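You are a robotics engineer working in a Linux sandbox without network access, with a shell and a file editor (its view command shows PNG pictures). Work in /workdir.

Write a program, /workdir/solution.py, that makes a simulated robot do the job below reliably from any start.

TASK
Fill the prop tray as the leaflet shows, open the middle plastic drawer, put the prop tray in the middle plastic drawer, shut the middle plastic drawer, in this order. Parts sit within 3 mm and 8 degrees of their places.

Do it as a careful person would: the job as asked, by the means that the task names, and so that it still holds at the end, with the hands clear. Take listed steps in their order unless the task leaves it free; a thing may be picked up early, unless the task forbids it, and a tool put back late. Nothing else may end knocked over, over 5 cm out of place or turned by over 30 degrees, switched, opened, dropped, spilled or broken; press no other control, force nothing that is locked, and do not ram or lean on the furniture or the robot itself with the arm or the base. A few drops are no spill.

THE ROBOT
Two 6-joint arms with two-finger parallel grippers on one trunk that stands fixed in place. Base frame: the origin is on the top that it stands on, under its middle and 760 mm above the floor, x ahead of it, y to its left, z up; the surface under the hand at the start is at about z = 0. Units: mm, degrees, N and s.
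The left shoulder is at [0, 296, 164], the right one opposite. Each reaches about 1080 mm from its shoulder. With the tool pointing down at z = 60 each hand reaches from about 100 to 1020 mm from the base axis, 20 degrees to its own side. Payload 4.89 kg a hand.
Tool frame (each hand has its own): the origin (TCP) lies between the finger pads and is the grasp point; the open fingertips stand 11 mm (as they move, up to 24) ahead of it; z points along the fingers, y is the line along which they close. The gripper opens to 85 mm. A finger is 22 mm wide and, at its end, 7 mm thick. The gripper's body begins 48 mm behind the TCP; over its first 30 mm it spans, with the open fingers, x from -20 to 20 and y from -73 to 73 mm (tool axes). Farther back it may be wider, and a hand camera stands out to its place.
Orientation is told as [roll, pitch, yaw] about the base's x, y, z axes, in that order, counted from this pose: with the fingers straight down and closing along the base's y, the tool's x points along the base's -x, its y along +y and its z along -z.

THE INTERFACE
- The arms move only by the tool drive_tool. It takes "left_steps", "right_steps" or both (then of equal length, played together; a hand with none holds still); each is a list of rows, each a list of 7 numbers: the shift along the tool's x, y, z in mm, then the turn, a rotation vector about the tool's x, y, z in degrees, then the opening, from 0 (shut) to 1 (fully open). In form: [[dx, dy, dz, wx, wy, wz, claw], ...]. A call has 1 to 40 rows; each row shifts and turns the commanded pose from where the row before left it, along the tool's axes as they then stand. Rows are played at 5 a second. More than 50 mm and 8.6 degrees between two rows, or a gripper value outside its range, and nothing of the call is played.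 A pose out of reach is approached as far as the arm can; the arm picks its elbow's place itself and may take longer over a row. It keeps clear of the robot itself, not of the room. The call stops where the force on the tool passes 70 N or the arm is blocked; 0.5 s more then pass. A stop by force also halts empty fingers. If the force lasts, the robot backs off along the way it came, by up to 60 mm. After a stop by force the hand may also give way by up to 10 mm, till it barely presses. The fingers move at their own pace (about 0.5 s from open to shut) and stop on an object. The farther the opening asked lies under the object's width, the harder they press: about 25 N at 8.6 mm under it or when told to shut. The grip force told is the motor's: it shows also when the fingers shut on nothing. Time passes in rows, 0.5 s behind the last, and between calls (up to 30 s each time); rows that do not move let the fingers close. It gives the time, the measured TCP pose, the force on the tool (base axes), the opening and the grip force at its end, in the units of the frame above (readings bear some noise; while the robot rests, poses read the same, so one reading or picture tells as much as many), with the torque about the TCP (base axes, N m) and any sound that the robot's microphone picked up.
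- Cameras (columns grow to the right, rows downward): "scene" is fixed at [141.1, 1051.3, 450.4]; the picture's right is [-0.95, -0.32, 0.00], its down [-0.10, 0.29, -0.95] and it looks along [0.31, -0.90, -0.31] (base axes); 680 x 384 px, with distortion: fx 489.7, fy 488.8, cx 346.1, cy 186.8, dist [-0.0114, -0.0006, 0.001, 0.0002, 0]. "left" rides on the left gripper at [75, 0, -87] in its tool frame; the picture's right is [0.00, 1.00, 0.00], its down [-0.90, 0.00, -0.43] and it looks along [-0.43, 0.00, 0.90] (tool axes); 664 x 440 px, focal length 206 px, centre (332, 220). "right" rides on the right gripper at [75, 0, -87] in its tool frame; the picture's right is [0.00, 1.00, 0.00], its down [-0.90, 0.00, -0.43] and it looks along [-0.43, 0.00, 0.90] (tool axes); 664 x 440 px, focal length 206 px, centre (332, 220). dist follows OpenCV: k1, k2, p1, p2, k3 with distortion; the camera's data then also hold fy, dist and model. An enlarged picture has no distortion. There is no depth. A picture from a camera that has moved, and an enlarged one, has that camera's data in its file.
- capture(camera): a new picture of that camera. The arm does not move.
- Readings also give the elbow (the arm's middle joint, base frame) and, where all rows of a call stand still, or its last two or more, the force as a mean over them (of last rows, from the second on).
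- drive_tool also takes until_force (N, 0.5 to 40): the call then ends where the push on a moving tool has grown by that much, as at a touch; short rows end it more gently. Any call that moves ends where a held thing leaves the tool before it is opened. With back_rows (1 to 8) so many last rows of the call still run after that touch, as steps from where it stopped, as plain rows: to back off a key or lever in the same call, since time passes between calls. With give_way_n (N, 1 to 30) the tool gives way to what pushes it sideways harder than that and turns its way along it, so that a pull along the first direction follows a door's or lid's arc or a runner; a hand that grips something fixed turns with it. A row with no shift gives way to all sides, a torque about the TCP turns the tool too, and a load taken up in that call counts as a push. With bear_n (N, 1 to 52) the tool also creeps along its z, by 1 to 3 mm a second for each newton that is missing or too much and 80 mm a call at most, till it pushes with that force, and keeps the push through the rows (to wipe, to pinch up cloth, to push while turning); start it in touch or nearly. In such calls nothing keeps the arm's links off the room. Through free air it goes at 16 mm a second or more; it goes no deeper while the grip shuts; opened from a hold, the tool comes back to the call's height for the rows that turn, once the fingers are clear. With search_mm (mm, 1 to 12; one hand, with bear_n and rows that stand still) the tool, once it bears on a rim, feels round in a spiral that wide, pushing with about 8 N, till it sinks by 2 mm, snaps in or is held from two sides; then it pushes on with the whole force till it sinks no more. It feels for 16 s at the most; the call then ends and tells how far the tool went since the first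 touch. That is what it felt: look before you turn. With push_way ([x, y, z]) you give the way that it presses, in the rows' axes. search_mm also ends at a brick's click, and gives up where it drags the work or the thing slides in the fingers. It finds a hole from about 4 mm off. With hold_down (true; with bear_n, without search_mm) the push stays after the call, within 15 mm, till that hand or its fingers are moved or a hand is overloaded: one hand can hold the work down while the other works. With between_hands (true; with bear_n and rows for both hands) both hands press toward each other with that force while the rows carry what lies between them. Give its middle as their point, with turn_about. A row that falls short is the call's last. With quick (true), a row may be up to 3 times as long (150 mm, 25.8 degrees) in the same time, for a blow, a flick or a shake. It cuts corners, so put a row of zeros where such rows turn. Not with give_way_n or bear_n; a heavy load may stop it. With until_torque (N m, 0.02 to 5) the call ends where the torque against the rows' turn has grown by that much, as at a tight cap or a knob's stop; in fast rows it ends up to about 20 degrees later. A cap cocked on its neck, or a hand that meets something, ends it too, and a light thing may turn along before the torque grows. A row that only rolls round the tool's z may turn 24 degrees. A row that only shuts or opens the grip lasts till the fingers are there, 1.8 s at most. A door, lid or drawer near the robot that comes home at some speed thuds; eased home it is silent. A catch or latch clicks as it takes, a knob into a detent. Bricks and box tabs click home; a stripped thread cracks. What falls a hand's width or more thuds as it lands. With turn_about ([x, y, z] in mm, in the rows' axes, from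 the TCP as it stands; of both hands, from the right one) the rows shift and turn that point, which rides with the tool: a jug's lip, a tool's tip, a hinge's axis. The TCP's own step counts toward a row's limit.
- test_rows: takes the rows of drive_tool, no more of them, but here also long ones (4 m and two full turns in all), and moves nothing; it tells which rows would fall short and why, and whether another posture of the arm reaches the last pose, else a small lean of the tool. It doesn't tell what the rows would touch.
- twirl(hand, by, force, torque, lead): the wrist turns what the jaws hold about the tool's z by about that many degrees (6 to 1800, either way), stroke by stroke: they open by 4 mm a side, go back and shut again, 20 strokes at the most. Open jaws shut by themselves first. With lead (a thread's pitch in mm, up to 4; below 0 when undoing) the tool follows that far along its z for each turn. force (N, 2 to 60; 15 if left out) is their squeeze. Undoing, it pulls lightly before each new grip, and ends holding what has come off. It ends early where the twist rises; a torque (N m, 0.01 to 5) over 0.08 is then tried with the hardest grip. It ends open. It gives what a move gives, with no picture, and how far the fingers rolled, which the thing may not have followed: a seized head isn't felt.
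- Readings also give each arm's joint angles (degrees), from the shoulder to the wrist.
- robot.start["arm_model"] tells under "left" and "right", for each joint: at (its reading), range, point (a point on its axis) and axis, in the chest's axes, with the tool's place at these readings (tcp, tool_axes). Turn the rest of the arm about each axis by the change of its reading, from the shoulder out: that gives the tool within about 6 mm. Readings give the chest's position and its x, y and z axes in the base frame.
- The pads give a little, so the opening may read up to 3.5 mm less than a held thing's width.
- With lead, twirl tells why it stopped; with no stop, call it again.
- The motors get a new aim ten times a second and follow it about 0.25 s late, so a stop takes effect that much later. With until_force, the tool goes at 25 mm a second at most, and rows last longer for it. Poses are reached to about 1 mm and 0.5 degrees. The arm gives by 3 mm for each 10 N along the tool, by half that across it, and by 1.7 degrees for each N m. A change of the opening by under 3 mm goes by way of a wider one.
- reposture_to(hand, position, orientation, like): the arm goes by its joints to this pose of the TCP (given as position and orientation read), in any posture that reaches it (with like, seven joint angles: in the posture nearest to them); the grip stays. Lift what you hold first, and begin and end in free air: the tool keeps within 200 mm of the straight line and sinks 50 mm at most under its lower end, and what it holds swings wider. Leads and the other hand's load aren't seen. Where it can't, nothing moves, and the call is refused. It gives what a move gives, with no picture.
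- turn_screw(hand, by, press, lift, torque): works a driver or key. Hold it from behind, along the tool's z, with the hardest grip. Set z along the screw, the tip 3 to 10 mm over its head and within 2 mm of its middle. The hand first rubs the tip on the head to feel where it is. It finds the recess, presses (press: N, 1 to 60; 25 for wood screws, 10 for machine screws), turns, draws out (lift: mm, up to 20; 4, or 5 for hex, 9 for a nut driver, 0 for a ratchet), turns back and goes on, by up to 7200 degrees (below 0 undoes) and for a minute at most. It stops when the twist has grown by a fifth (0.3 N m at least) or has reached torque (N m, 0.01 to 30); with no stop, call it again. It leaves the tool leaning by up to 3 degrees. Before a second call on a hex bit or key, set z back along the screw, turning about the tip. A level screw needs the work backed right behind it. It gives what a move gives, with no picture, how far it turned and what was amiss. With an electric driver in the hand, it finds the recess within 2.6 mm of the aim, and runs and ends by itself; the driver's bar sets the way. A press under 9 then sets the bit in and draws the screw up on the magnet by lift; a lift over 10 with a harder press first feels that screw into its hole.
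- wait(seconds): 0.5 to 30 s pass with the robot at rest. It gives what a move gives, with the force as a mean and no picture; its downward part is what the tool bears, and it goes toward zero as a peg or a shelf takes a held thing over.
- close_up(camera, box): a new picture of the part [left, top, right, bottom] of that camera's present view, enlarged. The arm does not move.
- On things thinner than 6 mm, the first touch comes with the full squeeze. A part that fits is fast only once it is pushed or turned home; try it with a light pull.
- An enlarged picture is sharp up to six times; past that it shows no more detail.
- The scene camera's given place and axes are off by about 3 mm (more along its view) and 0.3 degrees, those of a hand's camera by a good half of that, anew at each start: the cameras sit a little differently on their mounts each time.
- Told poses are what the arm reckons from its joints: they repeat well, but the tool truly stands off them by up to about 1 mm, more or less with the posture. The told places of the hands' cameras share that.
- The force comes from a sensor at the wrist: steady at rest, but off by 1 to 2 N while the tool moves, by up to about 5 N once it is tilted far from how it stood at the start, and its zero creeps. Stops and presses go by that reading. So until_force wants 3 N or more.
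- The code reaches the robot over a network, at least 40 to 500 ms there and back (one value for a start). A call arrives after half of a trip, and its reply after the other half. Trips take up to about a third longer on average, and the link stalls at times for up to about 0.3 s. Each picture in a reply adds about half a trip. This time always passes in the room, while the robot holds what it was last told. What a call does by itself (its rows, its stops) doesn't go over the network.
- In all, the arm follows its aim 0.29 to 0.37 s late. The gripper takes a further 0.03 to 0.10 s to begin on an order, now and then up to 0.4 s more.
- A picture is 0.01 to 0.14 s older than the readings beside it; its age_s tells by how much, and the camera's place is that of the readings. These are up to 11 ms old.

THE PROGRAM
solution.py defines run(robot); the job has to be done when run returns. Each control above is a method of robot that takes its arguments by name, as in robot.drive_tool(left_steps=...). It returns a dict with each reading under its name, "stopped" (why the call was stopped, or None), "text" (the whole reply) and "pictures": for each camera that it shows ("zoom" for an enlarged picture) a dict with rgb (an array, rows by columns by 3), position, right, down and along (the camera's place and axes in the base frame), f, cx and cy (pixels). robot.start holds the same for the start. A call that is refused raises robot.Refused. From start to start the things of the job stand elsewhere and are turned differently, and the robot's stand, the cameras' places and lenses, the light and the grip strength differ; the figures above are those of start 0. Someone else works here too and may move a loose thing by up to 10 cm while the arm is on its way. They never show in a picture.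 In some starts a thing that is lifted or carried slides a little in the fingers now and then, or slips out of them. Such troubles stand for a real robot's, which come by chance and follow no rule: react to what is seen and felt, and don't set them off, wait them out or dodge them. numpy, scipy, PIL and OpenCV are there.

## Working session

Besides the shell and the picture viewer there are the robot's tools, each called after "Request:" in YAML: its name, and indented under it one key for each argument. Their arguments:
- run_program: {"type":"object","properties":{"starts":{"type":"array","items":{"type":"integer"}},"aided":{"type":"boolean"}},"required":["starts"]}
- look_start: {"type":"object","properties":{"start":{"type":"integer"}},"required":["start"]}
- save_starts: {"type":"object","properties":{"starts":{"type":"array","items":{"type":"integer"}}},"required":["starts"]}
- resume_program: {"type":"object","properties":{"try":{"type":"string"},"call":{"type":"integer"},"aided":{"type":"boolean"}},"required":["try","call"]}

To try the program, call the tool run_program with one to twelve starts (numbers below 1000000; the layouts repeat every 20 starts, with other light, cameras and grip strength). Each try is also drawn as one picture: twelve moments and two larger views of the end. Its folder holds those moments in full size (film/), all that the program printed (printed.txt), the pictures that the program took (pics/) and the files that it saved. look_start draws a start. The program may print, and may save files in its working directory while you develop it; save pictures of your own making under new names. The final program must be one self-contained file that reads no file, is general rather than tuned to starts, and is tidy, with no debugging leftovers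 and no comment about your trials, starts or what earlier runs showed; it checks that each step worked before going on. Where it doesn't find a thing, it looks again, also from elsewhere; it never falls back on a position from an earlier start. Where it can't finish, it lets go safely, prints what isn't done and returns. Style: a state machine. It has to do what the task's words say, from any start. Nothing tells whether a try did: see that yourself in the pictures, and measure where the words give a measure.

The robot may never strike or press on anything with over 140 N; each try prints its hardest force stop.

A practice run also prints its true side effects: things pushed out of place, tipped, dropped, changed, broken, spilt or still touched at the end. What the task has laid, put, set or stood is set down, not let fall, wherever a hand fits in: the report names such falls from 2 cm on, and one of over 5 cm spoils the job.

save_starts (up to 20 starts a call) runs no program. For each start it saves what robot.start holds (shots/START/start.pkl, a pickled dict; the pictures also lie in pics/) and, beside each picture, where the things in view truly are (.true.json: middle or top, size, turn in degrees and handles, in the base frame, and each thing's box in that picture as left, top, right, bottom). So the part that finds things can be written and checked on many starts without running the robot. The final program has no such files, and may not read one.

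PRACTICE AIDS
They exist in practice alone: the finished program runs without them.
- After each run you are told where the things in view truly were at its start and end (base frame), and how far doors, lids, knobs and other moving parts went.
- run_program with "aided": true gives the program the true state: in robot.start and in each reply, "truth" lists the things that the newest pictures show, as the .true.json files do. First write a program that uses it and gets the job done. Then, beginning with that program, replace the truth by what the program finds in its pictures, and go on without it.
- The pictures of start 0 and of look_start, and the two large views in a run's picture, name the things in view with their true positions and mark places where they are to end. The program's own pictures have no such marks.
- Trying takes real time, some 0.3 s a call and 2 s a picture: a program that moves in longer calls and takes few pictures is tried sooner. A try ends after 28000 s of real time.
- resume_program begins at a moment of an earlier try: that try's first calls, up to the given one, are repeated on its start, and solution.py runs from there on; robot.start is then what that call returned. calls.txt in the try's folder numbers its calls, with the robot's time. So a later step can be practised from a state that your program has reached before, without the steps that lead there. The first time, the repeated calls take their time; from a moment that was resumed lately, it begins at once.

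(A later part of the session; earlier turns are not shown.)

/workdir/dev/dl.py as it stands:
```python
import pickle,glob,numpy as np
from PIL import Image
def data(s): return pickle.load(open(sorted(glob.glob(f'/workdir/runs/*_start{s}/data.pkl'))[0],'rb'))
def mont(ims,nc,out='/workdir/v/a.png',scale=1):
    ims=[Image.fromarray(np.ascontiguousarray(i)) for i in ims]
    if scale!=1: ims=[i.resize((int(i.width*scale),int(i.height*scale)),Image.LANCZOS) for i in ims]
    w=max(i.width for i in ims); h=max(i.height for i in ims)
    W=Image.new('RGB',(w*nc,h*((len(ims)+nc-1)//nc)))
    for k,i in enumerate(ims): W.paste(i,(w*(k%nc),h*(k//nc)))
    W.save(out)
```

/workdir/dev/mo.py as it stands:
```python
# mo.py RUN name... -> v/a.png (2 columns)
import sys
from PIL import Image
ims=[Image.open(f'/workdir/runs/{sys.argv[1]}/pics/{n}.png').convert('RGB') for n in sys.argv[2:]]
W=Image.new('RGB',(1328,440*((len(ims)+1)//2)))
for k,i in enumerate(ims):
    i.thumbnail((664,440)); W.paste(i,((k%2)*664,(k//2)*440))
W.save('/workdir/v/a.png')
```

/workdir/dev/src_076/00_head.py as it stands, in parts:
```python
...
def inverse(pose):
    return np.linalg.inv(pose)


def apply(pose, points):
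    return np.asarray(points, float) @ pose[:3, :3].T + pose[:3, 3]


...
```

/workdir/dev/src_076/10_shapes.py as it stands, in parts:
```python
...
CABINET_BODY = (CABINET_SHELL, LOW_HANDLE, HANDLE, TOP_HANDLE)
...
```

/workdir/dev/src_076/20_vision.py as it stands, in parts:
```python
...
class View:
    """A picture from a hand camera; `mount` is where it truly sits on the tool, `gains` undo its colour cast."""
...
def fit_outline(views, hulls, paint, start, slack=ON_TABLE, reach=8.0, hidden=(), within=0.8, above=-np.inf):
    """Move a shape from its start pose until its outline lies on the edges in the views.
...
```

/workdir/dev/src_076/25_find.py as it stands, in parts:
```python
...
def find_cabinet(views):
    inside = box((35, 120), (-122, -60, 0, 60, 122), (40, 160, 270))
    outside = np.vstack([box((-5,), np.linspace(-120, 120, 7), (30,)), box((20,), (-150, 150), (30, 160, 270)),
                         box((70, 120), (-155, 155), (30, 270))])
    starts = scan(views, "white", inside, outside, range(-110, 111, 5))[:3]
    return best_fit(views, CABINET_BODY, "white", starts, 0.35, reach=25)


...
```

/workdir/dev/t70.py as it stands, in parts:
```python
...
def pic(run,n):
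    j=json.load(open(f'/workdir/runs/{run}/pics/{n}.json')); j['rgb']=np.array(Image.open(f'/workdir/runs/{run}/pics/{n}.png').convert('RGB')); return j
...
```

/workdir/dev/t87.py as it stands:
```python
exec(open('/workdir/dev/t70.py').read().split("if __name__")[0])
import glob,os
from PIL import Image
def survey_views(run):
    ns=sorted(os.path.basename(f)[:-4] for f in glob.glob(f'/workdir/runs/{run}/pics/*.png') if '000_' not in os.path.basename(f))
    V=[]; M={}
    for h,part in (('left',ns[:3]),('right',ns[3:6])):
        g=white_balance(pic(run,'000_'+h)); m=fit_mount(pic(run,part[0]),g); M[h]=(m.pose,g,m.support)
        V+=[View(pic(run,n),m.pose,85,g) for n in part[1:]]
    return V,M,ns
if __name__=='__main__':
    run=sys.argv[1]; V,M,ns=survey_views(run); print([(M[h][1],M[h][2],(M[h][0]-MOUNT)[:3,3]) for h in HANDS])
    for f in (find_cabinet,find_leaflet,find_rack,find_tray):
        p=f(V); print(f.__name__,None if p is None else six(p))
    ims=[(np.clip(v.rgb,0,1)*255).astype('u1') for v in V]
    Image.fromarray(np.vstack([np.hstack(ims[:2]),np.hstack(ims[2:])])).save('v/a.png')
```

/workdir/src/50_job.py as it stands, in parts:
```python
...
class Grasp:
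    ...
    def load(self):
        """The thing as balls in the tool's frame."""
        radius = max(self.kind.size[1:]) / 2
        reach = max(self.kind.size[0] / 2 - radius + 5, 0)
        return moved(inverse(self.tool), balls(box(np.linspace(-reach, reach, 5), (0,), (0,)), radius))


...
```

```bash
cd /workdir && python3 - <<'EOF'
from PIL import Image
L=[('7012','362_zoom'),('7012','382_zoom'),('7014','311_zoom'),('7014','335_zoom'),('7021','269_zoom'),('7021','290_zoom')]
W=Image.new('RGB',(1328,440*3))
for k,(r,n) in enumerate(L):
    i=Image.open(f'runs/077_start{r}/pics/{n}.png').convert('RGB'); i.thumbnail((664,440)); W.paste(i,((k%2)*664,(k//2)*440))
W.save('v/a.png')
EOF
python3 - <<EOF
import glob,json
ns=sorted(glob.glob('runs/077_start7012/pics/*.json'))
for n in ns:
    j=json.load(open(n)); print(n.split('/')[-1][:-5],[round(v) for v in j['position']],[round(v,2) for v in j['along']], end=' | ')
EOF
```

```text
000_left [486, -4, 430] [0.43, -0.0, -0.9] | 000_right [89, -942, 432] [0.43, -0.0, -0.9] | 000_scene [-111, 845, 440] [0.56, -0.78, -0.29] | 006_zoom [266, 240, 488] [0.43, -0.0, -0.9] | 007_left [266, 240, 488] [0.43, -0.0, -0.9] | 010_left [485, 216, 488] [0.43, -0.0, -0.9] | 014_zoom [265, -240, 488] [0.43, -0.0, -0.9] | 015_right [265, -240, 488] [0.43, -0.0, -0.9] | 017_right [485, -215, 487] [0.43, -0.0, -0.9] | 020_right [606, -380, 463] [0.34, -0.27, -0.9] | 023_zoom [480, -11, 388] [0.43, -0.0, -0.9] | 026_zoom [481, -87, 187] [0.0, 0.43, -0.9] | 035_zoom [184, -113, 247] [0.29, 0.31, -0.9] | 038_zoom [202, -136, 183] [0.29, 0.31, -0.9] | 055_zoom [182, -113, 247] [0.29, 0.32, -0.9] | 057_zoom [435, -87, 188] [0.01, 0.43, -0.9] | 066_zoom [183, -114, 247] [0.29, 0.32, -0.9] | 069_zoom [159, -98, 184] [0.29, 0.32, -0.9] | 085_zoom [183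, -115, 247] [0.29, 0.32, -0.9] | 088_zoom [526, -87, 187] [0.01, 0.43, -0.9] | 096_zoom [183, -115, 247] [0.28, 0.31, -0.91] | 099_zoom [88, -177, 184] [0.29, 0.32, -0.91] | 114_zoom [182, -115, 247] [0.29, 0.32, -0.9] | 118_zoom [334, 288, 188] [0.43, 0.02, -0.9] | 126_zoom [182, -116, 246] [0.29, 0.32, -0.9] | 128_zoom [168, -132, 191] [0.29, 0.32, -0.9] | 139_zoom [181, -117, 248] [0.29, 0.32, -0.9] | 143_zoom [471, -446, 184] [0.36, 0.33, -0.87] | 159_zoom [387, -515, 188] [0.39, 0.18, -0.9] | 167_zoom [181, -116, 247] [0.29, 0.32, -0.9] | 169_zoom [218, -162, 201] [0.29, 0.32, -0.9] | 179_zoom [182, -116, 248] [0.29, 0.32, -0.9] | 182_zoom [386, -390, 188] [-0.42, 0.08, -0.9] | 190_zoom [180, -116, 247] [0.29, 0.32, -0.9] | 192_zoom [126, -92, 193] [0.28, 0.32, -0.91] | 202_zoom [181, -116, 248] [0.29, 0.32, -0.9] | 206_zoom [181, -116, 247] [0.29, 0.32, -0.9] | 210_zoom [574, -200, 238] [0.18, -0.46, -0.87] | 213_zoom [488, -264, 238] [0.39, -0.31, -0.87] | 215_zoom [460, -311, 238] [0.45, -0.2, -0.87] | 238_zoom [542, -176, 237] [0.18, -0.46, -0.87] | 242_zoom [455, -241, 237] [0.38, -0.31, -0.87] | 244_zoom [427, -288, 238] [0.45, -0.2, -0.87] | 261_zoom [648, -341, 378] [-0.34, 0.27, -0.9] | 263_zoom [542, -280, 288] [-0.34, 0.27, -0.9] | 265_zoom [542, -401, 288] [-0.34, 0.27, -0.9] | 268_zoom [470, -259, 157] [0.54, -0.46, -0.7] | 283_zoom [608, -303, 187] [-0.33, 0.27, -0.9] | 290_zoom [181, -116, 247] [0.29, 0.32, -0.9] | 292_zoom [108, -198, 187] [0.29, 0.32, -0.9] | 302_zoom [181, -116, 247] [0.29, 0.32, -0.9] | 304_zoom [492, 139, 187] [-0.43, -0.07, -0.9] | 312_zoom [182, -117, 247] [0.29, 0.32, -0.9] | 314_zoom [151, -235, 198] [0.29, 0.32, -0.9] | 323_zoom [182, -116, 247] [0.29, 0.32, -0.9] | 325_zoom [258, 234, 187] [0.23, 0.36, -0.9] | 333_zoom [181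, -116, 248] [0.29, 0.31, -0.9] | 335_zoom [66, -159, 196] [0.29, 0.32, -0.9] | 344_zoom [181, -116, 247] [0.29, 0.32, -0.9] | 346_right [604, -378, 463] [0.34, -0.27, -0.9] | 360_right [484, -272, 418] [0.33, -0.27, -0.9] | 362_zoom [179, -74, 247] [0.32, -0.29, -0.9] | 374_right [457, -279, 369] [0.33, -0.27, -0.9] | 382_zoom [528, -308, 370] [0.33, -0.27, -0.9] | 394_right [612, -377, 462] [0.33, -0.28, -0.9] | 395_zoom [612, -377, 462] [0.33, -0.28, -0.9] | 
```

View /workdir/v/a.png

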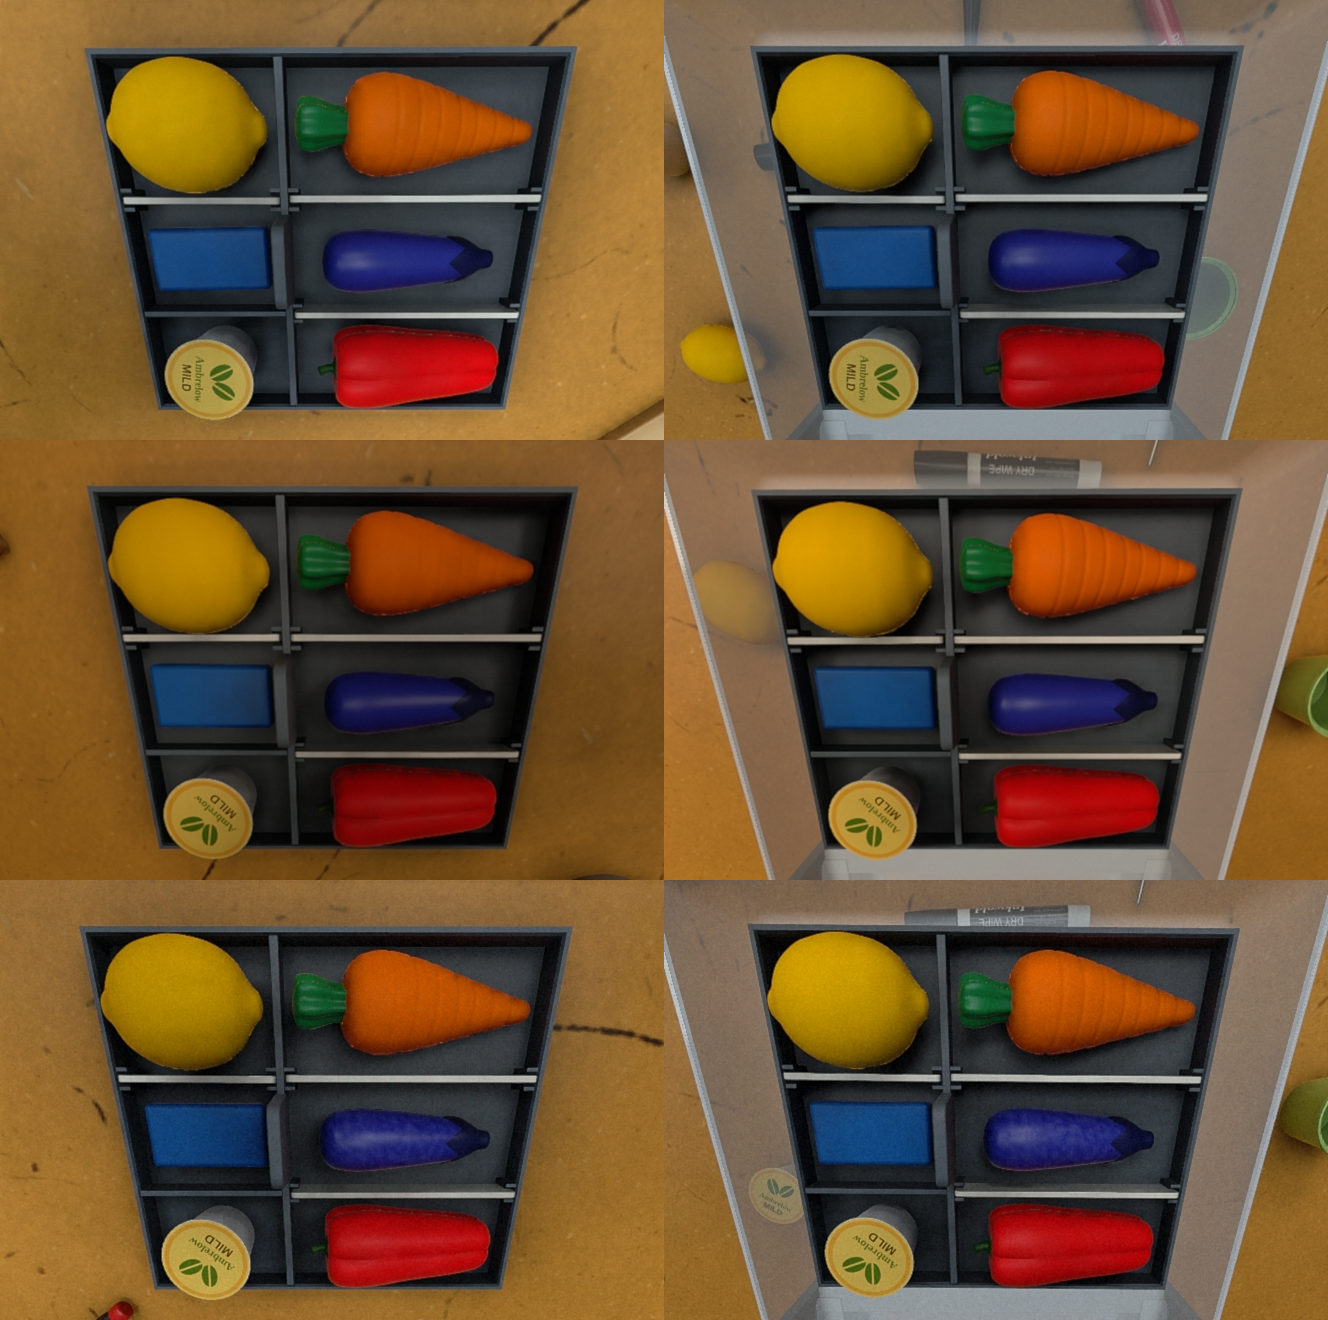

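```bash
cd /workdir && python3 dev/mo.py 077_start7012 020_right 346_right 213_zoom 242_zoom 215_zoom 244_zoom 263_zoom 268_zoom; cat dev/t70.py | head -30; ls runs | grep -E "start(12|32|52|72|92|2012|5012)$"
```

```text
exec(open('/workdir/dev/vz.py').read())
import json,sys
from PIL import Image
def pic(run,n):
    j=json.load(open(f'/workdir/runs/{run}/pics/{n}.json')); j['rgb']=np.array(Image.open(f'/workdir/runs/{run}/pics/{n}.png').convert('RGB')); return j
if __name__=='__main__':
    run='058_start2011'
    m={'left':fit_mount(pic(run,'005_zoom')),'right':fit_mount(pic(run,'013_zoom'))}
    print({h:(f.support,six(inverse(MOUNT)@f.pose)) for h,f in m.items()})
    V=[View(pic(run,n),m[n.split('_')[1]].pose) for n in ('006_left','009_left','014_right','016_right','019_right')]
    for name,f,vs in (('cab',find_cabinet,V[:4]),('cab5',find_cabinet,V),('leaf',find_leaflet,V[:4]),('rack',find_rack,V[:4]),('tray',find_tray,V[:4])):
        r=f(vs); print(name,None if r is None else six(r))
    rows=[np.hstack([(v.rgb*255).astype('u1'),*[np.repeat(v.paint(p)[...,None],3,2).astype('u1')*255 for p in ('wood','slate')]]) for v in V[:4]]
    Image.fromarray(np.vstack(rows)).resize((1494,1320)).save('/workdir/v/a.png')
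005_start12
018_start32
022_start32
024_start32
025_start32
026_start32
027_start32
028_start32
029_start32
030_start32
031_start32
032_start32
033_start32
034_start12
035_start32
039_start52
048_start72
049_start72
050_start72
051_start72
058_start2012
069_start92
072_start5012
```

View /workdir/v/a.png

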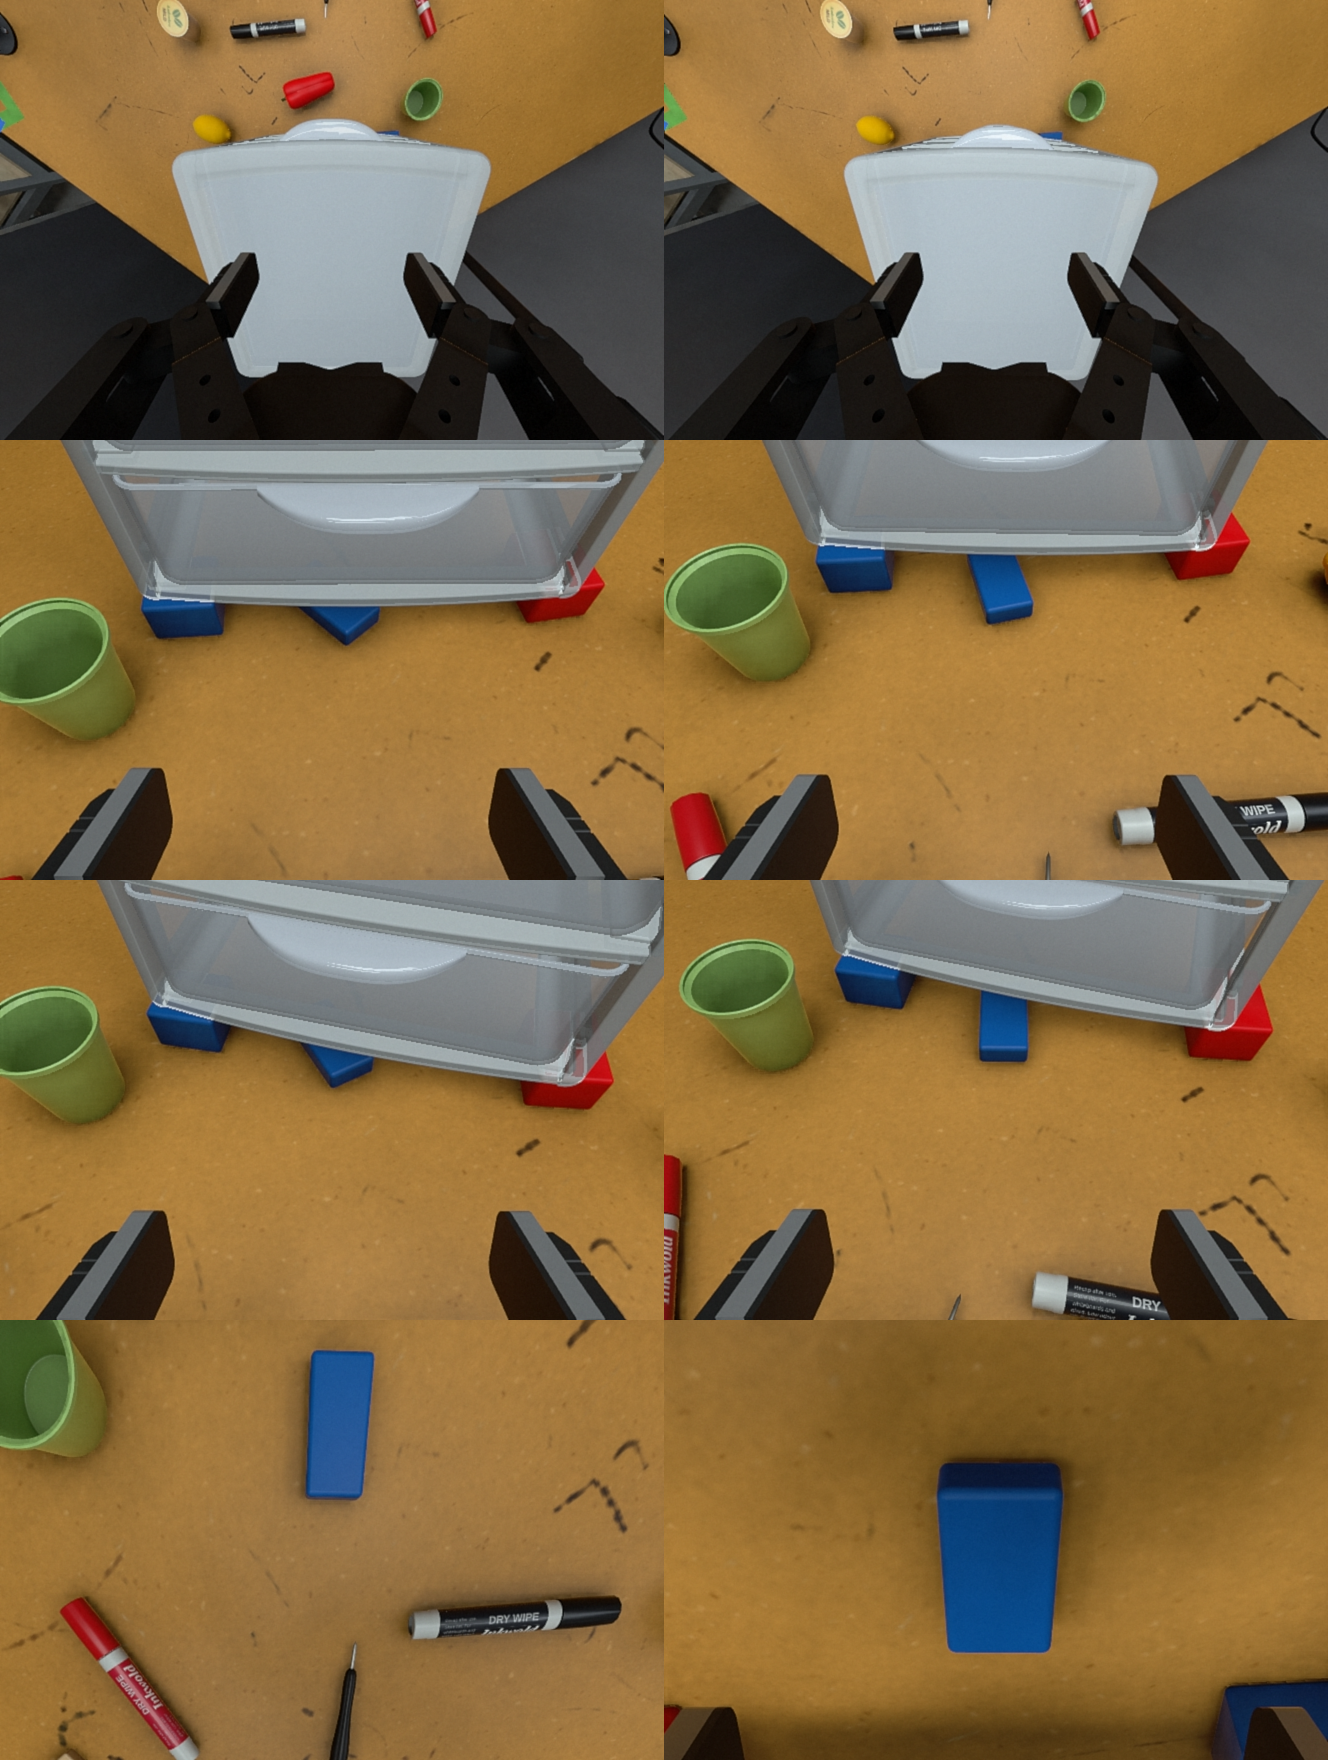

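```bash
cd /workdir && cat > dev/t100.py <<'EOF'
exec(open('/workdir/dev/t87.py').read().split("if __name__==")[0])
for run in sys.argv[1:]:
    V,M,ns=survey_views(run); m,g,_=M['right']
    J={n:json.load(open(f'runs/{run}/pics/{n}.json')) for n in ns}
    cab=find_cabinet([*V,View(pic(run,ns[6]),m,85,g)]); print(run,'cab',six(cab))
    for n in ns[6:]:
        p=apply(inverse(cab),J[n]['position']); a=np.array(J[n]['along'])@cab[:3,0]
        if (abs(p[2]-238)<4 and a>0.3 and p[0]>-260) or (abs(p[2]-463)<4 and not n.endswith('zoom')):
            v=View(pic(run,n),m,85,g); f=fit_outline([v],CABINET_BODY,'white',cab,reach=25)
            print(' ',n,p.round(),six(inverse(cab)@f.pose),round(f.support,2),round(f.seen,2))
EOF
python3 dev/t100.py 077_start7012 072_start5012 058_start2012 069_start92 039_start52; grep -n -i -E "draw_out|DRAW" runs/069_start92/printed.txt | head
```

```text
077_start7012 cab [ 608.77 -382.21    0.      0.      0.    -38.58]
  020_right [ -4.  -0. 463.] [-0.19 -0.67  0.    0.    0.    0.25] 0.88 0.52
  210_zoom [-141.  121.  238.] [ 1.56 -0.71  0.    0.    0.   -0.39] 0.87 0.25
  213_zoom [-168.   17.  238.] [-0.94  0.36  0.    0.    0.   -0.32] 0.92 0.25
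  215_zoom [-161.  -37.  238.] [-0.78 -2.6   0.    0.    0.    0.79] 0.93 0.21
  238_zoom [-181.  120.  237.] [ 6.23  6.8   0.    0.    0.   -1.51] 0.85 0.23
  242_zoom [-209.   14.  237.] [ 2.49  7.29  0.    0.    0.   -1.7 ] 0.85 0.23
  244_zoom [-201.  -39.  238.] [ 3.35  4.47  0.    0.    0.   -0.42] 0.96 0.23
  346_right [ -6.  -0. 463.] [ 4.48  6.27  0.    0.    0.   -0.9 ] 0.92 0.53
  394_right [ -0.   6. 462.] [ 6.13  5.77  0.    0.    0.   -0.93] 0.92 0.54
072_start5012 cab [ 608.3  -382.09    0.      0.      0.    -37.82]
  019_right [ -5.   1. 462.] [-0.42 -0.24  0.    0.    0.   -0.24] 0.91 0.55
  208_zoom [-181.  105.  238.] [ 1.57  4.27  0.    0.    0.   -1.95] 0.83 0.22
  212_zoom [-209.    0.  238.] [-1.3   0.54  0.    0.    0.   -1.03] 0.65 0.24
  214_zoom [-201.  -55.  238.] [ 0.18 -2.29  0.    0.    0.    0.56] 0.87 0.23
  223_zoom [-130.  120.  238.] [ 1.21  3.06  0.    0.    0.   -1.56] 0.83 0.26
  226_zoom [-159.   15.  238.] [-0.16  1.16  0.    0.    0.   -1.22] 0.89 0.25
  228_zoom [-152.  -39.  239.] [-0.12 -2.86  0.    0.    0.    0.47] 0.91 0.21
  251_zoom [-179.   98.  237.] [ 6.72 12.04  0.    0.    0.   -2.86] 0.7 0.19
  255_zoom [-208.   -5.  238.] [2.53 3.68 0.   0.   0.   1.29] 0.67 0.23
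  257_zoom [-208.   -6.  239.] [2.45 3.41 0.   0.   0.   1.41] 0.65 0.24
  416_right [ -4.  -2. 462.] [ 3.85  7.19  0.    0.    0.   -1.57] 0.96 0.53
  463_right [ -1.   8. 462.] [ 5.6   6.94  0.    0.    0.   -1.57] 0.96 0.54
058_start2012 cab [ 608.58 -381.39    0.      0.      0.    -38.59]
  019_right [ -4.   0. 463.] [-0.4  -0.36  0.    0.    0.    0.23] 0.89 0.54
  214_zoom [-181.  104.  239.] [ 1.76 -3.15  0.    0.    0.   -0.53] 0.74 0.22
  218_zoom [-209.   -1.  238.] [-1.3  -1.52  0.    0.    0.    1.3 ] 0.8 0.23
  220_zoom [-202.  -54.  238.] [-0.34 -1.45  0.    0.    0.    1.07] 0.85 0.23
  243_zoom [-177.  122.  240.] [ 5.78  1.31  0.    0.    0.   -1.2 ] 0.53 0.23
  247_zoom [-207.   17.  238.] [ 2.85  8.1   0.    0.    0.   -1.39] 0.83 0.23
  249_zoom [-201.  -37.  238.] [ 2.84  5.79  0.    0.    0.   -0.2 ] 0.85 0.23
  365_right [ -5.  -0. 462.] [ 3.28  7.1   0.    0.    0.   -1.07] 0.95 0.53
  411_right [ -2.   7. 462.] [ 4.36  5.69  0.    0.    0.   -0.94] 0.95 0.54
069_start92 cab [ 608.85 -381.51    0.      0.      0.    -38.31]
  019_right [ -5.   1. 462.] [-0.1  -0.64  0.    0.    0.    0.08] 0.89 0.54
  214_zoom [-144.  122.  237.] [-0.02 -1.29  0.    0.    0.   -1.07] 0.9 0.26
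  217_zoom [-172.   18.  238.] [-0.27  1.31  0.    0.    0.   -1.08] 0.86 0.25
  219_zoom [-165.  -36.  238.] [-0.12 -3.09  0.    0.    0.    0.78] 0.9 0.21
  242_zoom [-181.  120.  238.] [ 5.1   8.01  0.    0.    0.   -2.67] 0.91 0.23
  246_zoom [-210.   16.  238.] [ 3.2  10.04  0.    0.    0.   -2.66] 0.72 0.23
  248_zoom [-202.  -37.  238.] [ 4.8   6.59  0.    0.    0.   -0.89] 0.89 0.23
  371_right [ -6.   1. 462.] [ 4.59  8.74  0.    0.    0.   -1.58] 0.95 0.52
  419_right [  0.  10. 462.] [ 6.04  7.49  0.    0.    0.   -1.53] 0.95 0.54
039_start52 cab [ 607.48 -381.6     0.      0.      0.    -38.43]
  019_right [ -5.  -0. 462.] [-0.23  0.1   0.    0.    0.    0.15] 0.91 0.52
  205_zoom [-140.  103.  238.] [  3.93 -12.14   0.     0.     0.     1.61] 0.53 0.23
  208_zoom [-169.   -1.  238.] [ 0.74 -0.5   0.    0.    0.    0.26] 0.75 0.26
  210_zoom [-161.  -55.  238.] [ 1.03 -2.72  0.    0.    0.    1.23] 0.89 0.24
  234_zoom [-180.   98.  237.] [  2.96 -10.89   0.     0.     0.     0.25] 0.6 0.22
  237_zoom [-208.   -8.  238.] [ 1.21 -4.54  0.    0.    0.    2.25] 0.67 0.23
  239_zoom [-201.  -60.  238.] [ 2.51 -2.99  0.    0.    0.    1.53] 0.82 0.22
  358_right [ -5.   0. 461.] [ 0.56 -0.3   0.    0.    0.    0.21] 0.92 0.54
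  405_right [ -5.   1. 462.] [ 0.78 -1.11  0.    0.    0.    0.25] 0.93 0.55
```

```bash
cd /workdir; cat build.sh; ls src; ls -t dev | head -30; ls dev/e*.py; cat src/*dev* 2>/dev/null | head -80
```

```text
#!/bin/sh
# ./build.sh dev [experiment.py] | ./build.sh final
cd /workdir
if [ "$1" = final ]; then cat src/*.py | grep -v '^ *print("   ' > solution.py; else cat src/*.py dev/wrap.py $2 > solution.py; fi
python3 -c "exec(open('solution.py').read())" && wc -l solution.py
00_head.py
10_shapes.py
20_vision.py
25_find.py
30_arm.py
40_rig.py
45_scene.py
50_job.py
t100.py
t96.py
t95.py
src_076
final_076.py
t94.py
e26.py
t93.py
t92.py
mo.py
src_072
final_072.py
t91.py
t90.py
t89.py
t88.py
t87.py
src_071
final_071.py
t86.py
t85.py
t84.py
t83.py
t82.py
t81.py
leaf.pkl
t80.py
t79.py
src_068
final_068.py
dev/e1.py
dev/e10.py
dev/e11.py
dev/e12.py
dev/e13.py
dev/e14.py
dev/e15.py
dev/e16.py
dev/e17.py
dev/e18.py
dev/e19.py
dev/e2.py
dev/e20.py
dev/e21.py
dev/e22.py
dev/e23.py
dev/e24.py
dev/e25.py
dev/e26.py
dev/e3.py
dev/e4.py
dev/e5.py
dev/ed.py
```

```bash
cd /workdir && f=$(ls -t dev/e[0-9]*.py | head -1); echo $f; cat $f; cat dev/vz.py; cat dev/ed.py; diff <(sed -n '/def turn_wrist/,/def bring_camera/p;/def draw_out/,/return State.SEARCH/p' runs/039_start52/solution.py) <(sed -n '/def turn_wrist/,/def bring_camera/p;/def draw_out/,/return State.SEARCH/p' solution.py)
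```

```text
dev/e26.py
N=7; KNOWN= [[[0.9637, -0.2669, 0.0, 315.7232], [0.2669, 0.9637, 0.0, 57.7695], [0.0, 0.0, 1.0, 0.0], [0.0, 0.0, 0.0, 1.0]], [[0.4814, 0.8765, 0.0, 714.1831], [-0.8765, 0.4814, 0.0, -317.7517], [0.0, 0.0, 1.0, 0.0], [0.0, 0.0, 0.0, 1.0]], [[0.9972, -0.0749, 0.0, 554.9327], [0.0749, 0.9972, 0.0, 419.2035], [0.0, 0.0, 1.0, 0.0], [0.0, 0.0, 0.0, 1.0]]]
GAINS= {'left': [0.974, 1.0, 1.066], 'right': [0.93, 1.0, 1.031]}
def experiment(job):
    """resumed after part number N has slipped"""
    job.hand = min(HANDS, key=lambda h: job.rig.pose(h)[2, 3]); job.rig.opening[job.hand] = job.rig.gap(job.hand)
    job.place = LEAFLET[N]; job.scene.filled = {p: np.eye(4) for p in LEAFLET[:N]}
    job.lost[job.place] = job.rig.pose(job.hand)[:3, 3]; job.failed = State.SURVEY
    job.scene.tray, job.scene.cabinet, job.scene.leaflet = (np.array(p) for p in KNOWN)
    job.scene.cabinet = None; job.rig.gains = GAINS; job.run(State.RECOVER)
import glob as _g
for _f in sorted(_g.glob('/workdir/src/*.py')): exec(compile(open(_f).read(),_f,'exec'))
exec(open('/workdir/dev/dl.py').read())
np.set_printoptions(precision=2,suppress=True,linewidth=220)
def draw(view,items,img=None):
    img=(view.rgb*255).astype(np.uint8).copy() if img is None else img
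    for hulls,pose in items:
        pts,_=outline(view,hulls,pose,1.0)
        for u,v in np.round(view.project(pts)).astype(int):
            if 0<=u<img.shape[1] and 0<=v<img.shape[0]: img[v,u]=(0,255,255)
    return img
def tpose(t,z=None): return flat(*t['centre'][:2],t['yaw'],t['centre'][2] if z is None else z)
def six(T): return np.r_[T[:3,3],rotation_of(T)]
STARTS=sorted({int(f.split('start')[1].split('/')[0]) for f in _g.glob('/workdir/runs/*_start*/data.pkl')})
def drawfit(view,hulls,paint,pose,reach=4,img=None,tol=1.2):
    img=(view.rgb*255).astype(np.uint8).copy() if img is None else img
    pts,n=outline(view,hulls,pose,1.5); px=view.project(pts); k=view.sample(view.open,px)>.99
    if not k.any(): return img
    o,ok=find_edges(view,paint,px[k],n[k],reach)
    for (u,v),a,b in zip(px[k],o,ok): cv2.circle(img,(int(round(u)),int(round(v))),1,(255,0,255) if not b else (0,255,0) if abs(a)<tol else (255,0,0) if a>0 else (0,128,255),-1)
    return img
def mounts(D): return {h:fit_mount(D[h+'_fing1']).pose for h in HANDS}
KINDS={'carrot':CARROT,'eggplant':EGGPLANT,'lemon':LEMON,'pod':POD,'pepper':PEPPER,'bar':BAR}
def cabpose(T):
    d=[t for t in T if t['name']=='middle plastic drawer'][0]; i=[t for t in T if t['name']=='middle plastic drawer inside']
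    v=np.array(d['centre'][:2])-d['handles'][0][:2]
    return flat(*d['handles'][0][:2],np.degrees(np.arctan2(v[1],v[0])))
def shot_truth(s):
    import json
    out=[]
    for f in _g.glob(f'/workdir/shots/{s%20}/pics/*.true.json'):
        j=json.load(open(f)); j=j['things'] if isinstance(j,dict) else j
        for t in j:
            t.pop('box',None)
            if t not in out: out.append(t)
    return out
def views(run): return pickle.load(open(f'/workdir/runs/{run}/views.pkl','rb'))
def mkview(p): return View(p,p['mount'],min(max(p['gap'],0),85),p.get('gains',(1,1,1)))
import glob
def sub(old,new):
    hits=[f for f in sorted(glob.glob('/workdir/src/*.py')) if old in open(f).read()]
    assert len(hits)==1 and open(hits[0]).read().count(old)==1,(hits,old)
    s=open(hits[0]).read(); open(hits[0],'w').write(s.replace(old,new))
def span(a,b,new):
    hits=[f for f in sorted(glob.glob('/workdir/src/*.py')) if a in open(f).read()]
    assert len(hits)==1 and open(hits[0]).read().count(a)==1,(hits,a)
    s=open(hits[0]).read(); i=s.index(a); j=s.index(b,i+1) if b else len(s); open(hits[0],'w').write(s[:i]+new+s[j:])
16c16
<         self.lost[self.place.kind] = thing[:3, 3]
---
>         self.lost[self.place] = thing[:3, 3]
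29d28
<         print("   draw", hand, slope, round(end, 1), round(gap))
38d36
<         print("   short by", (inverse(cabinet) @ (pose - rig.pose(hand)))[:3, 3])
43c41
<         self.lost[self.place.kind] = (thing + rig.pose(hand) - pose)[:3, 3]
---
>         self.lost[self.place] = (thing + rig.pose(hand) - pose)[:3, 3]
```

```bash
cd /workdir && cat dev/wrap.py; cat dev/dl.py; ls runs/069_start92 runs/039_start52 runs/048_start72 runs/050_start72; cat lg.sh
```

```text
# ================= development wrapper
import sys as _sys, pickle as _pickle, traceback as _tb, time as _time
class _Spy:
    def __init__(s, robot):
        s._r = robot; s.start = robot.start; s.Refused = robot.Refused; s.n = 0; s.pics = {}; s.last = robot.start; s.truth = {}
    def __getattr__(s, name):
        f = getattr(s._r, name)
        def call(**kw):
            r = f(**kw); s.n += 1
            who = '/'.join(x.name for x in _tb.extract_stack()[:-1] if x.name not in ('_run_module_as_main','_run_code','rest','look','run','_run','<module>','follow','move','call'))[-60:]
            if 'left_position' in r: s.last = r
            if name == 'drive_tool':
                for h in HANDS:
                    if h + '_steps' in kw:
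                        print(f"#{s.n} {r['time_s']} {who} {h[0]} n{len(kw[h+'_steps'])}", {k: v for k, v in kw.items() if 'steps' not in k} or '', r[h+'_position'], r[h+'_orientation'], 'F', r[h+'_contact_force'], 'T', r[h+'_wrist_torque'], 'gap', r[h+'_finger_gap'], r[h+'_grasp_force'], r['stopped'] or '', *[f'{k}:{v}' for k, v in r.items() if 'sound' in k or 'heard' in k], file=_log)
            for k, p in r.get('pictures', {}).items():
                s.pics[s.n] = dict(p, who=who, hand=kw.get('camera'), gap=s.last.get(kw.get('camera', '') + '_finger_gap'), truth=r.get('truth'), mount=getattr(s.job.rig.mount.get(kw.get('camera')),'pose',None), gains=s.job.rig.gains.get(kw.get('camera')), tray=s.job.scene.tray, cabinet=s.job.scene.cabinet, leaflet=s.job.scene.leaflet, rack=s.job.scene.rack, stock={k.name:list(v) for k,v in s.job.scene.stock.items()}, spares=list(s.job.scene.spares), filled=[LEAFLET.index(q) for q in s.job.scene.filled], place=s.job.place and LEAFLET.index(s.job.place), tool=s.job.grasp and s.job.grasp.tool)
                new = [t for t in r.get('truth') or [] if str(t) not in s.truth and 'inside' not in t['name']]
                for t in new: s.truth[str(t)] = 1
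                print(f"#{s.n} pic {who}", *[(t['name'], t['centre'], t.get('yaw', t.get('now')), t.get('tilt')) for t in new], file=_log)
            return r
        return call
class _Tee:
    def write(s, t):
        _log.write(t)
        s.buf = getattr(s, 'buf', '') + t
        if s.buf.endswith('\n'):
            if not s.buf.startswith('  '): _out.write(s.buf[:200].rstrip() + '\n')
            s.buf = ''
    def flush(s): pass
def run(robot):
    global _log, _out
    _log = open('log.txt', 'w'); _out = _sys.stdout; _sys.stdout = _Tee()
    np.set_printoptions(precision=2, suppress=True, linewidth=200)
    if not all(h in robot.start.get('pictures', {}) for h in HANDS): robot.start['pictures'] = {h: robot.capture(camera=h)['pictures'][h] for h in HANDS}
    spy = _Spy(robot); spy.job = Job(spy); t0 = _time.process_time()
    try:
        globals().get('experiment', Job.run)(spy.job)
    except Exception:
        _tb.print_exc(file=_log); _out.write("CRASH " + repr(_sys.exc_info()[1])[:150])
    print('  cpu', _time.process_time() - t0)
    _sys.stdout = _out; _log.close(); _pickle.dump(spy.pics, open('views.pkl', 'wb'))
import pickle,glob,numpy as np
from PIL import Image
def data(s): return pickle.load(open(sorted(glob.glob(f'/workdir/runs/*_start{s}/data.pkl'))[0],'rb'))
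def mont(ims,nc,out='/workdir/v/a.png',scale=1):
    ims=[Image.fromarray(np.ascontiguousarray(i)) for i in ims]
    if scale!=1: ims=[i.resize((int(i.width*scale),int(i.height*scale)),Image.LANCZOS) for i in ims]
    w=max(i.width for i in ims); h=max(i.height for i in ims)
    W=Image.new('RGB',(w*nc,h*((len(ims)+nc-1)//nc)))
    for k,i in enumerate(ims): W.paste(i,(w*(k%nc),h*(k//nc)))
    W.save(out)
runs/039_start52:
calls.txt
film
film.png
log.txt
pics
printed.txt
solution.py
views.pkl

runs/048_start72:
calls.txt
film
film.png
log.txt
pics
printed.txt
solution.py
views.pkl

runs/050_start72:
calls.txt
film
film.png
log.txt
pics
printed.txt
solution.py
views.pkl

runs/069_start92:
calls.txt
film
film.png
log.txt
pics
printed.txt
solution.py
views.pkl
#!/bin/sh
sed -e 's/; the commanded pose.*//; s/the force on the tool changed by as much as was asked/FORCE/; s/ T \[[^]]*\]//; s/stopped in row/ROW/; s/ ([a-z]* hand)//; s/{.until_force.: \([0-9.]*\)}/uf\1/; s/, / /g; s/put_in_place/put/; s/[_a-z]*main._run_code.//' /workdir/runs/$1/log.txt | cut -c1-${2:-210}
```

```bash
cd /workdir && ./lg.sh 069_start92 330 | grep -n -E "draw_out|search" | head -30; echo; ./lg.sh 039_start52 230 | grep -n -E "draw_out" | head -16
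```

```text
412:#175 344.9 search/bring_camera/bring/travel l n40  [582.1 -222.4 125.1] [0.2 54.9 112.0] F [1.5 -1.5 -2.8] gap 84.7 0.2 
413:#176 346.0 search/bring_camera/bring/travel l n1  [581.9 -222.4 125.0] [0.0 54.9 111.8] F [1.2 -1.6 -2.2] gap 84.7 0.0 
415:#177 pic search ('marker cap' [590.0 -161.0 10.0] -7.0 0)
416:#178 352.6 search/bring_camera/bring/park/travel l n27  [380.6 428.7 401.6] [-0.1 0.2 0.0] F [-0.1 0.3 0.0] gap 84.7 0.1 
418:#179 359.1 search/bring_camera/bring/travel r n28  [507.1 -278.4 126.1] [-0.5 55.0 141.4] F [-0.1 2.2 0.0] gap 85.2 0.1 
420:#180 pic search
421:#181 361.7 search/bring_camera/bring/travel r n7  [483.4 -319.6 126.4] [-0.1 55.1 156.8] F [0.4 2.9 -0.6] gap 85.2 0.0 
423:#182 pic search
429:#183 375.5 draw_out/turn_wrist/bring/travel r n33  [520.3 -99.8 419.4] [40.1 0.0 0.0] F [-0.2 -1.4 -1.5] gap 85.2 0.0 
431:#185 380.1 draw_out/bring/grip r n2  [579.8 -60.0 480.2] [-0.2 80.1 -125.1] F [-0.4 0.0 -1.7] gap 58.3 0.1 
433:#186 386.8 draw_out/bring/travel r n29  [565.2 -337.3 102.8] [0.9 67.4 142.5] F [-0.2 3.5 -0.6] gap 58.3 0.0 
435:#187 391.1 draw_out/come_down/feel_to r n17 uf5.0 [594.8 -359.2 27.8] [-0.1 67.7 141.6] F [-0.4 3.4 -0.3] gap 58.3 0.0 
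437:#188 392.3 draw_out/come_down/feel_to r n2 uf5.0 [594.7 -359.1 22.7] [-0.2 67.7 141.6] F [-0.3 3.2 -0.3] gap 58.3 0.0 
439:#189 396.8 draw_out r n31 uf4 [594.4 -359.1 17.8] [-0.1 67.7 141.7] F [0.0 3.3 0.6] gap 58.3 0.1 ROW 19: FORCE
441:#190 397.8 draw_out r n1  [595.3 -358.9 21.2] [-0.2 67.6 141.5] F [0.0 3.2 -0.8] gap 58.3 0.0 
443:#191 401.8 draw_out/feel_to r n16 uf10 [619.5 -379.7 19.5] [-0.2 67.6 141.6] F [-0.5 3.8 -0.6] gap 58.3 0.0 
445:#192 405.5 draw_out r n14 uf8 [625.5 -384.1 18.0] [0.7 67.4 142.3] F [-1.7 4.9 -2.5] gap 58.3 0.0 
448:#193 406.9 draw_out/grip r n2  [626.5 -384.4 19.6] [0.4 67.6 141.7] F [-1.3 3.6 1.9] gap 33.1 29.0 
450:#194 412.0 draw_out r n21 uf15 [595.1 -359.6 20.0] [0.3 67.4 141.7] F [0.4 3.1 -0.5] gap 33.1 29.7 
452:#195 413.4 draw_out/grip r n2  [595.1 -359.6 20.0] [0.3 67.4 141.7] F [0.3 3.3 -0.5] gap 59.3 0.0 
454:#196 418.0 draw_out/feel_to r n19 uf10 [565.9 -336.3 102.9] [0.3 67.4 141.7] F [-0.4 3.3 -0.9] gap 59.3 0.0 
456:#197 419.5 draw_out/turn_wrist/bring/grip r n2  [566.0 -336.4 102.8] [0.3 67.4 141.7] F [-0.4 3.4 -0.6] gap 85.2 0.1 
458:#198 426.1 draw_out/turn_wrist/bring/travel r n29  [581.0 -60.7 480.4] [-0.4 80.1 -125.3] F [-0.3 -0.2 -2.1] gap 85.2 0.1 
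461:#200 432.6 search/bring_camera/bring/park/travel r n12  [400.2 -379.4 399.0] [0.2 0.0 -0.2] F [0.2 0.6 -0.4] gap 85.2 0.1 
463:#201 438.7 search/bring_camera/bring/travel l n26  [551.6 -201.7 125.5] [0.3 54.9 112.2] F [1.2 -1.1 -1.7] gap 84.7 0.0 
465:#202 pic search ('flat wooden bar' [632.0 -383.0 8.0] -28.0 0) ('middle plastic drawer' [748.0 -487.0 136.0] 0.1 None) ('marker' [541.0 -155.0 9.0] -7.0 0)
466:#203 445.2 search/bring_camera/bring/park/travel l n26  [380.5 430.0 400.1] [-0.1 0.2 0.1] F [0.4 0.9 -0.3] gap 84.7 0.0 
468:#204 451.6 search/bring_camera/bring/travel r n28  [476.4 -256.4 126.4] [-0.1 55.0 141.5] F [0.0 3.2 -0.2] gap 85.2 0.1 
470:#205 pic search
471:#206 454.3 search/bring_camera/bring/travel r n7  [453.6 -297.0 126.2] [-0.3 55.0 156.3] F [0.4 3.5 -0.7] gap 85.2 0.2 

407:#176 340.1 draw_out/turn_wrist/bring/travel r n33  [520.1 -99.9 419.6] [40.0 -0.1 0.2] F [1.3 -0.4 0.3] gap 85.2 0.0 
409:#178 344.6 draw_out/bring/grip r n2  [580.5 -60.2 479.7] [0.4 80.1 -124.6] F [2.3 0.2 0.9] gap 58.0 0.0 
411:#179 351.2 draw_out/bring/travel r n29  [558.2 -342.6 103.1] [0.0 67.5 141.5] F [2.6 0.2 -1.4] gap 58.0 0.1 
413:#180 355.4 draw_out/come_down/feel_to r n17 uf5.0 [587.7 -365.2 27.9] [0.0 67.5 141.6] F [2.7 0.3 -0.5] gap 58.0 0.1 
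415:#181 356.6 draw_out/come_down/feel_to r n2 uf5.0 [587.6 -365.2 22.8] [0.0 67.5 141.6] F [2.3 0.6 -0.9] gap 58.0 0.1 
417:#182 362.0 draw_out r n31 uf4 [588.3 -366.1 17.7] [0.0 67.5 141.5] F [2.3 0.7 -0.5] gap 58.3 0.0 ROW 24: FORCE
419:#183 363.0 draw_out r n1  [588.2 -364.7 20.3] [0.0 67.5 141.6] F [2.6 0.8 -1.0] gap 58.0 0.0 
421:#184 367.2 draw_out/feel_to r n17 uf10 [613.2 -384.6 19.4] [0.0 67.5 141.5] F [2.2 0.3 -1.3] gap 58.0 0.1 
423:#185 370.8 draw_out r n14 uf8 [619.5 -389.7 18.5] [-0.1 67.5 141.5] F [1.5 1.4 -1.4] gap 58.3 0.1 
426:#186 372.1 draw_out/grip r n2  [618.7 -388.8 19.4] [0.2 67.7 141.9] F [1.6 1.8 1.5] gap 34.1 18.0 
428:#187 376.9 draw_out r n20 uf15 [588.0 -365.1 19.8] [-0.1 67.2 141.6] F [2.2 0.3 -1.5] gap 34.1 13.7 
430:#188 378.3 draw_out/grip r n2  [588.1 -365.1 19.8] [-0.1 67.2 141.6] F [2.0 0.8 -1.1] gap 58.0 0.0 
432:#189 382.9 draw_out/feel_to r n19 uf10 [560.0 -342.0 102.9] [0.1 67.5 141.5] F [2.4 0.1 -1.0] gap 58.0 0.1 
434:#190 384.3 draw_out/turn_wrist/bring/grip r n2  [560.1 -342.0 102.8] [0.1 67.5 141.5] F [2.3 0.6 -1.8] gap 84.9 0.1 
436:#191 390.9 draw_out/turn_wrist/bring/travel r n29  [579.7 -59.6 479.7] [1.0 79.9 -123.9] F [3.1 0.0 0.6] gap 84.9 0.2 
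456:#201 423.6 draw_out/bring/grip r n2  [439.2 -315.5 125.9] [0.4 55.0 156.9] F [2.0 0.3 -0.8] gap 45.9 0.1 
```

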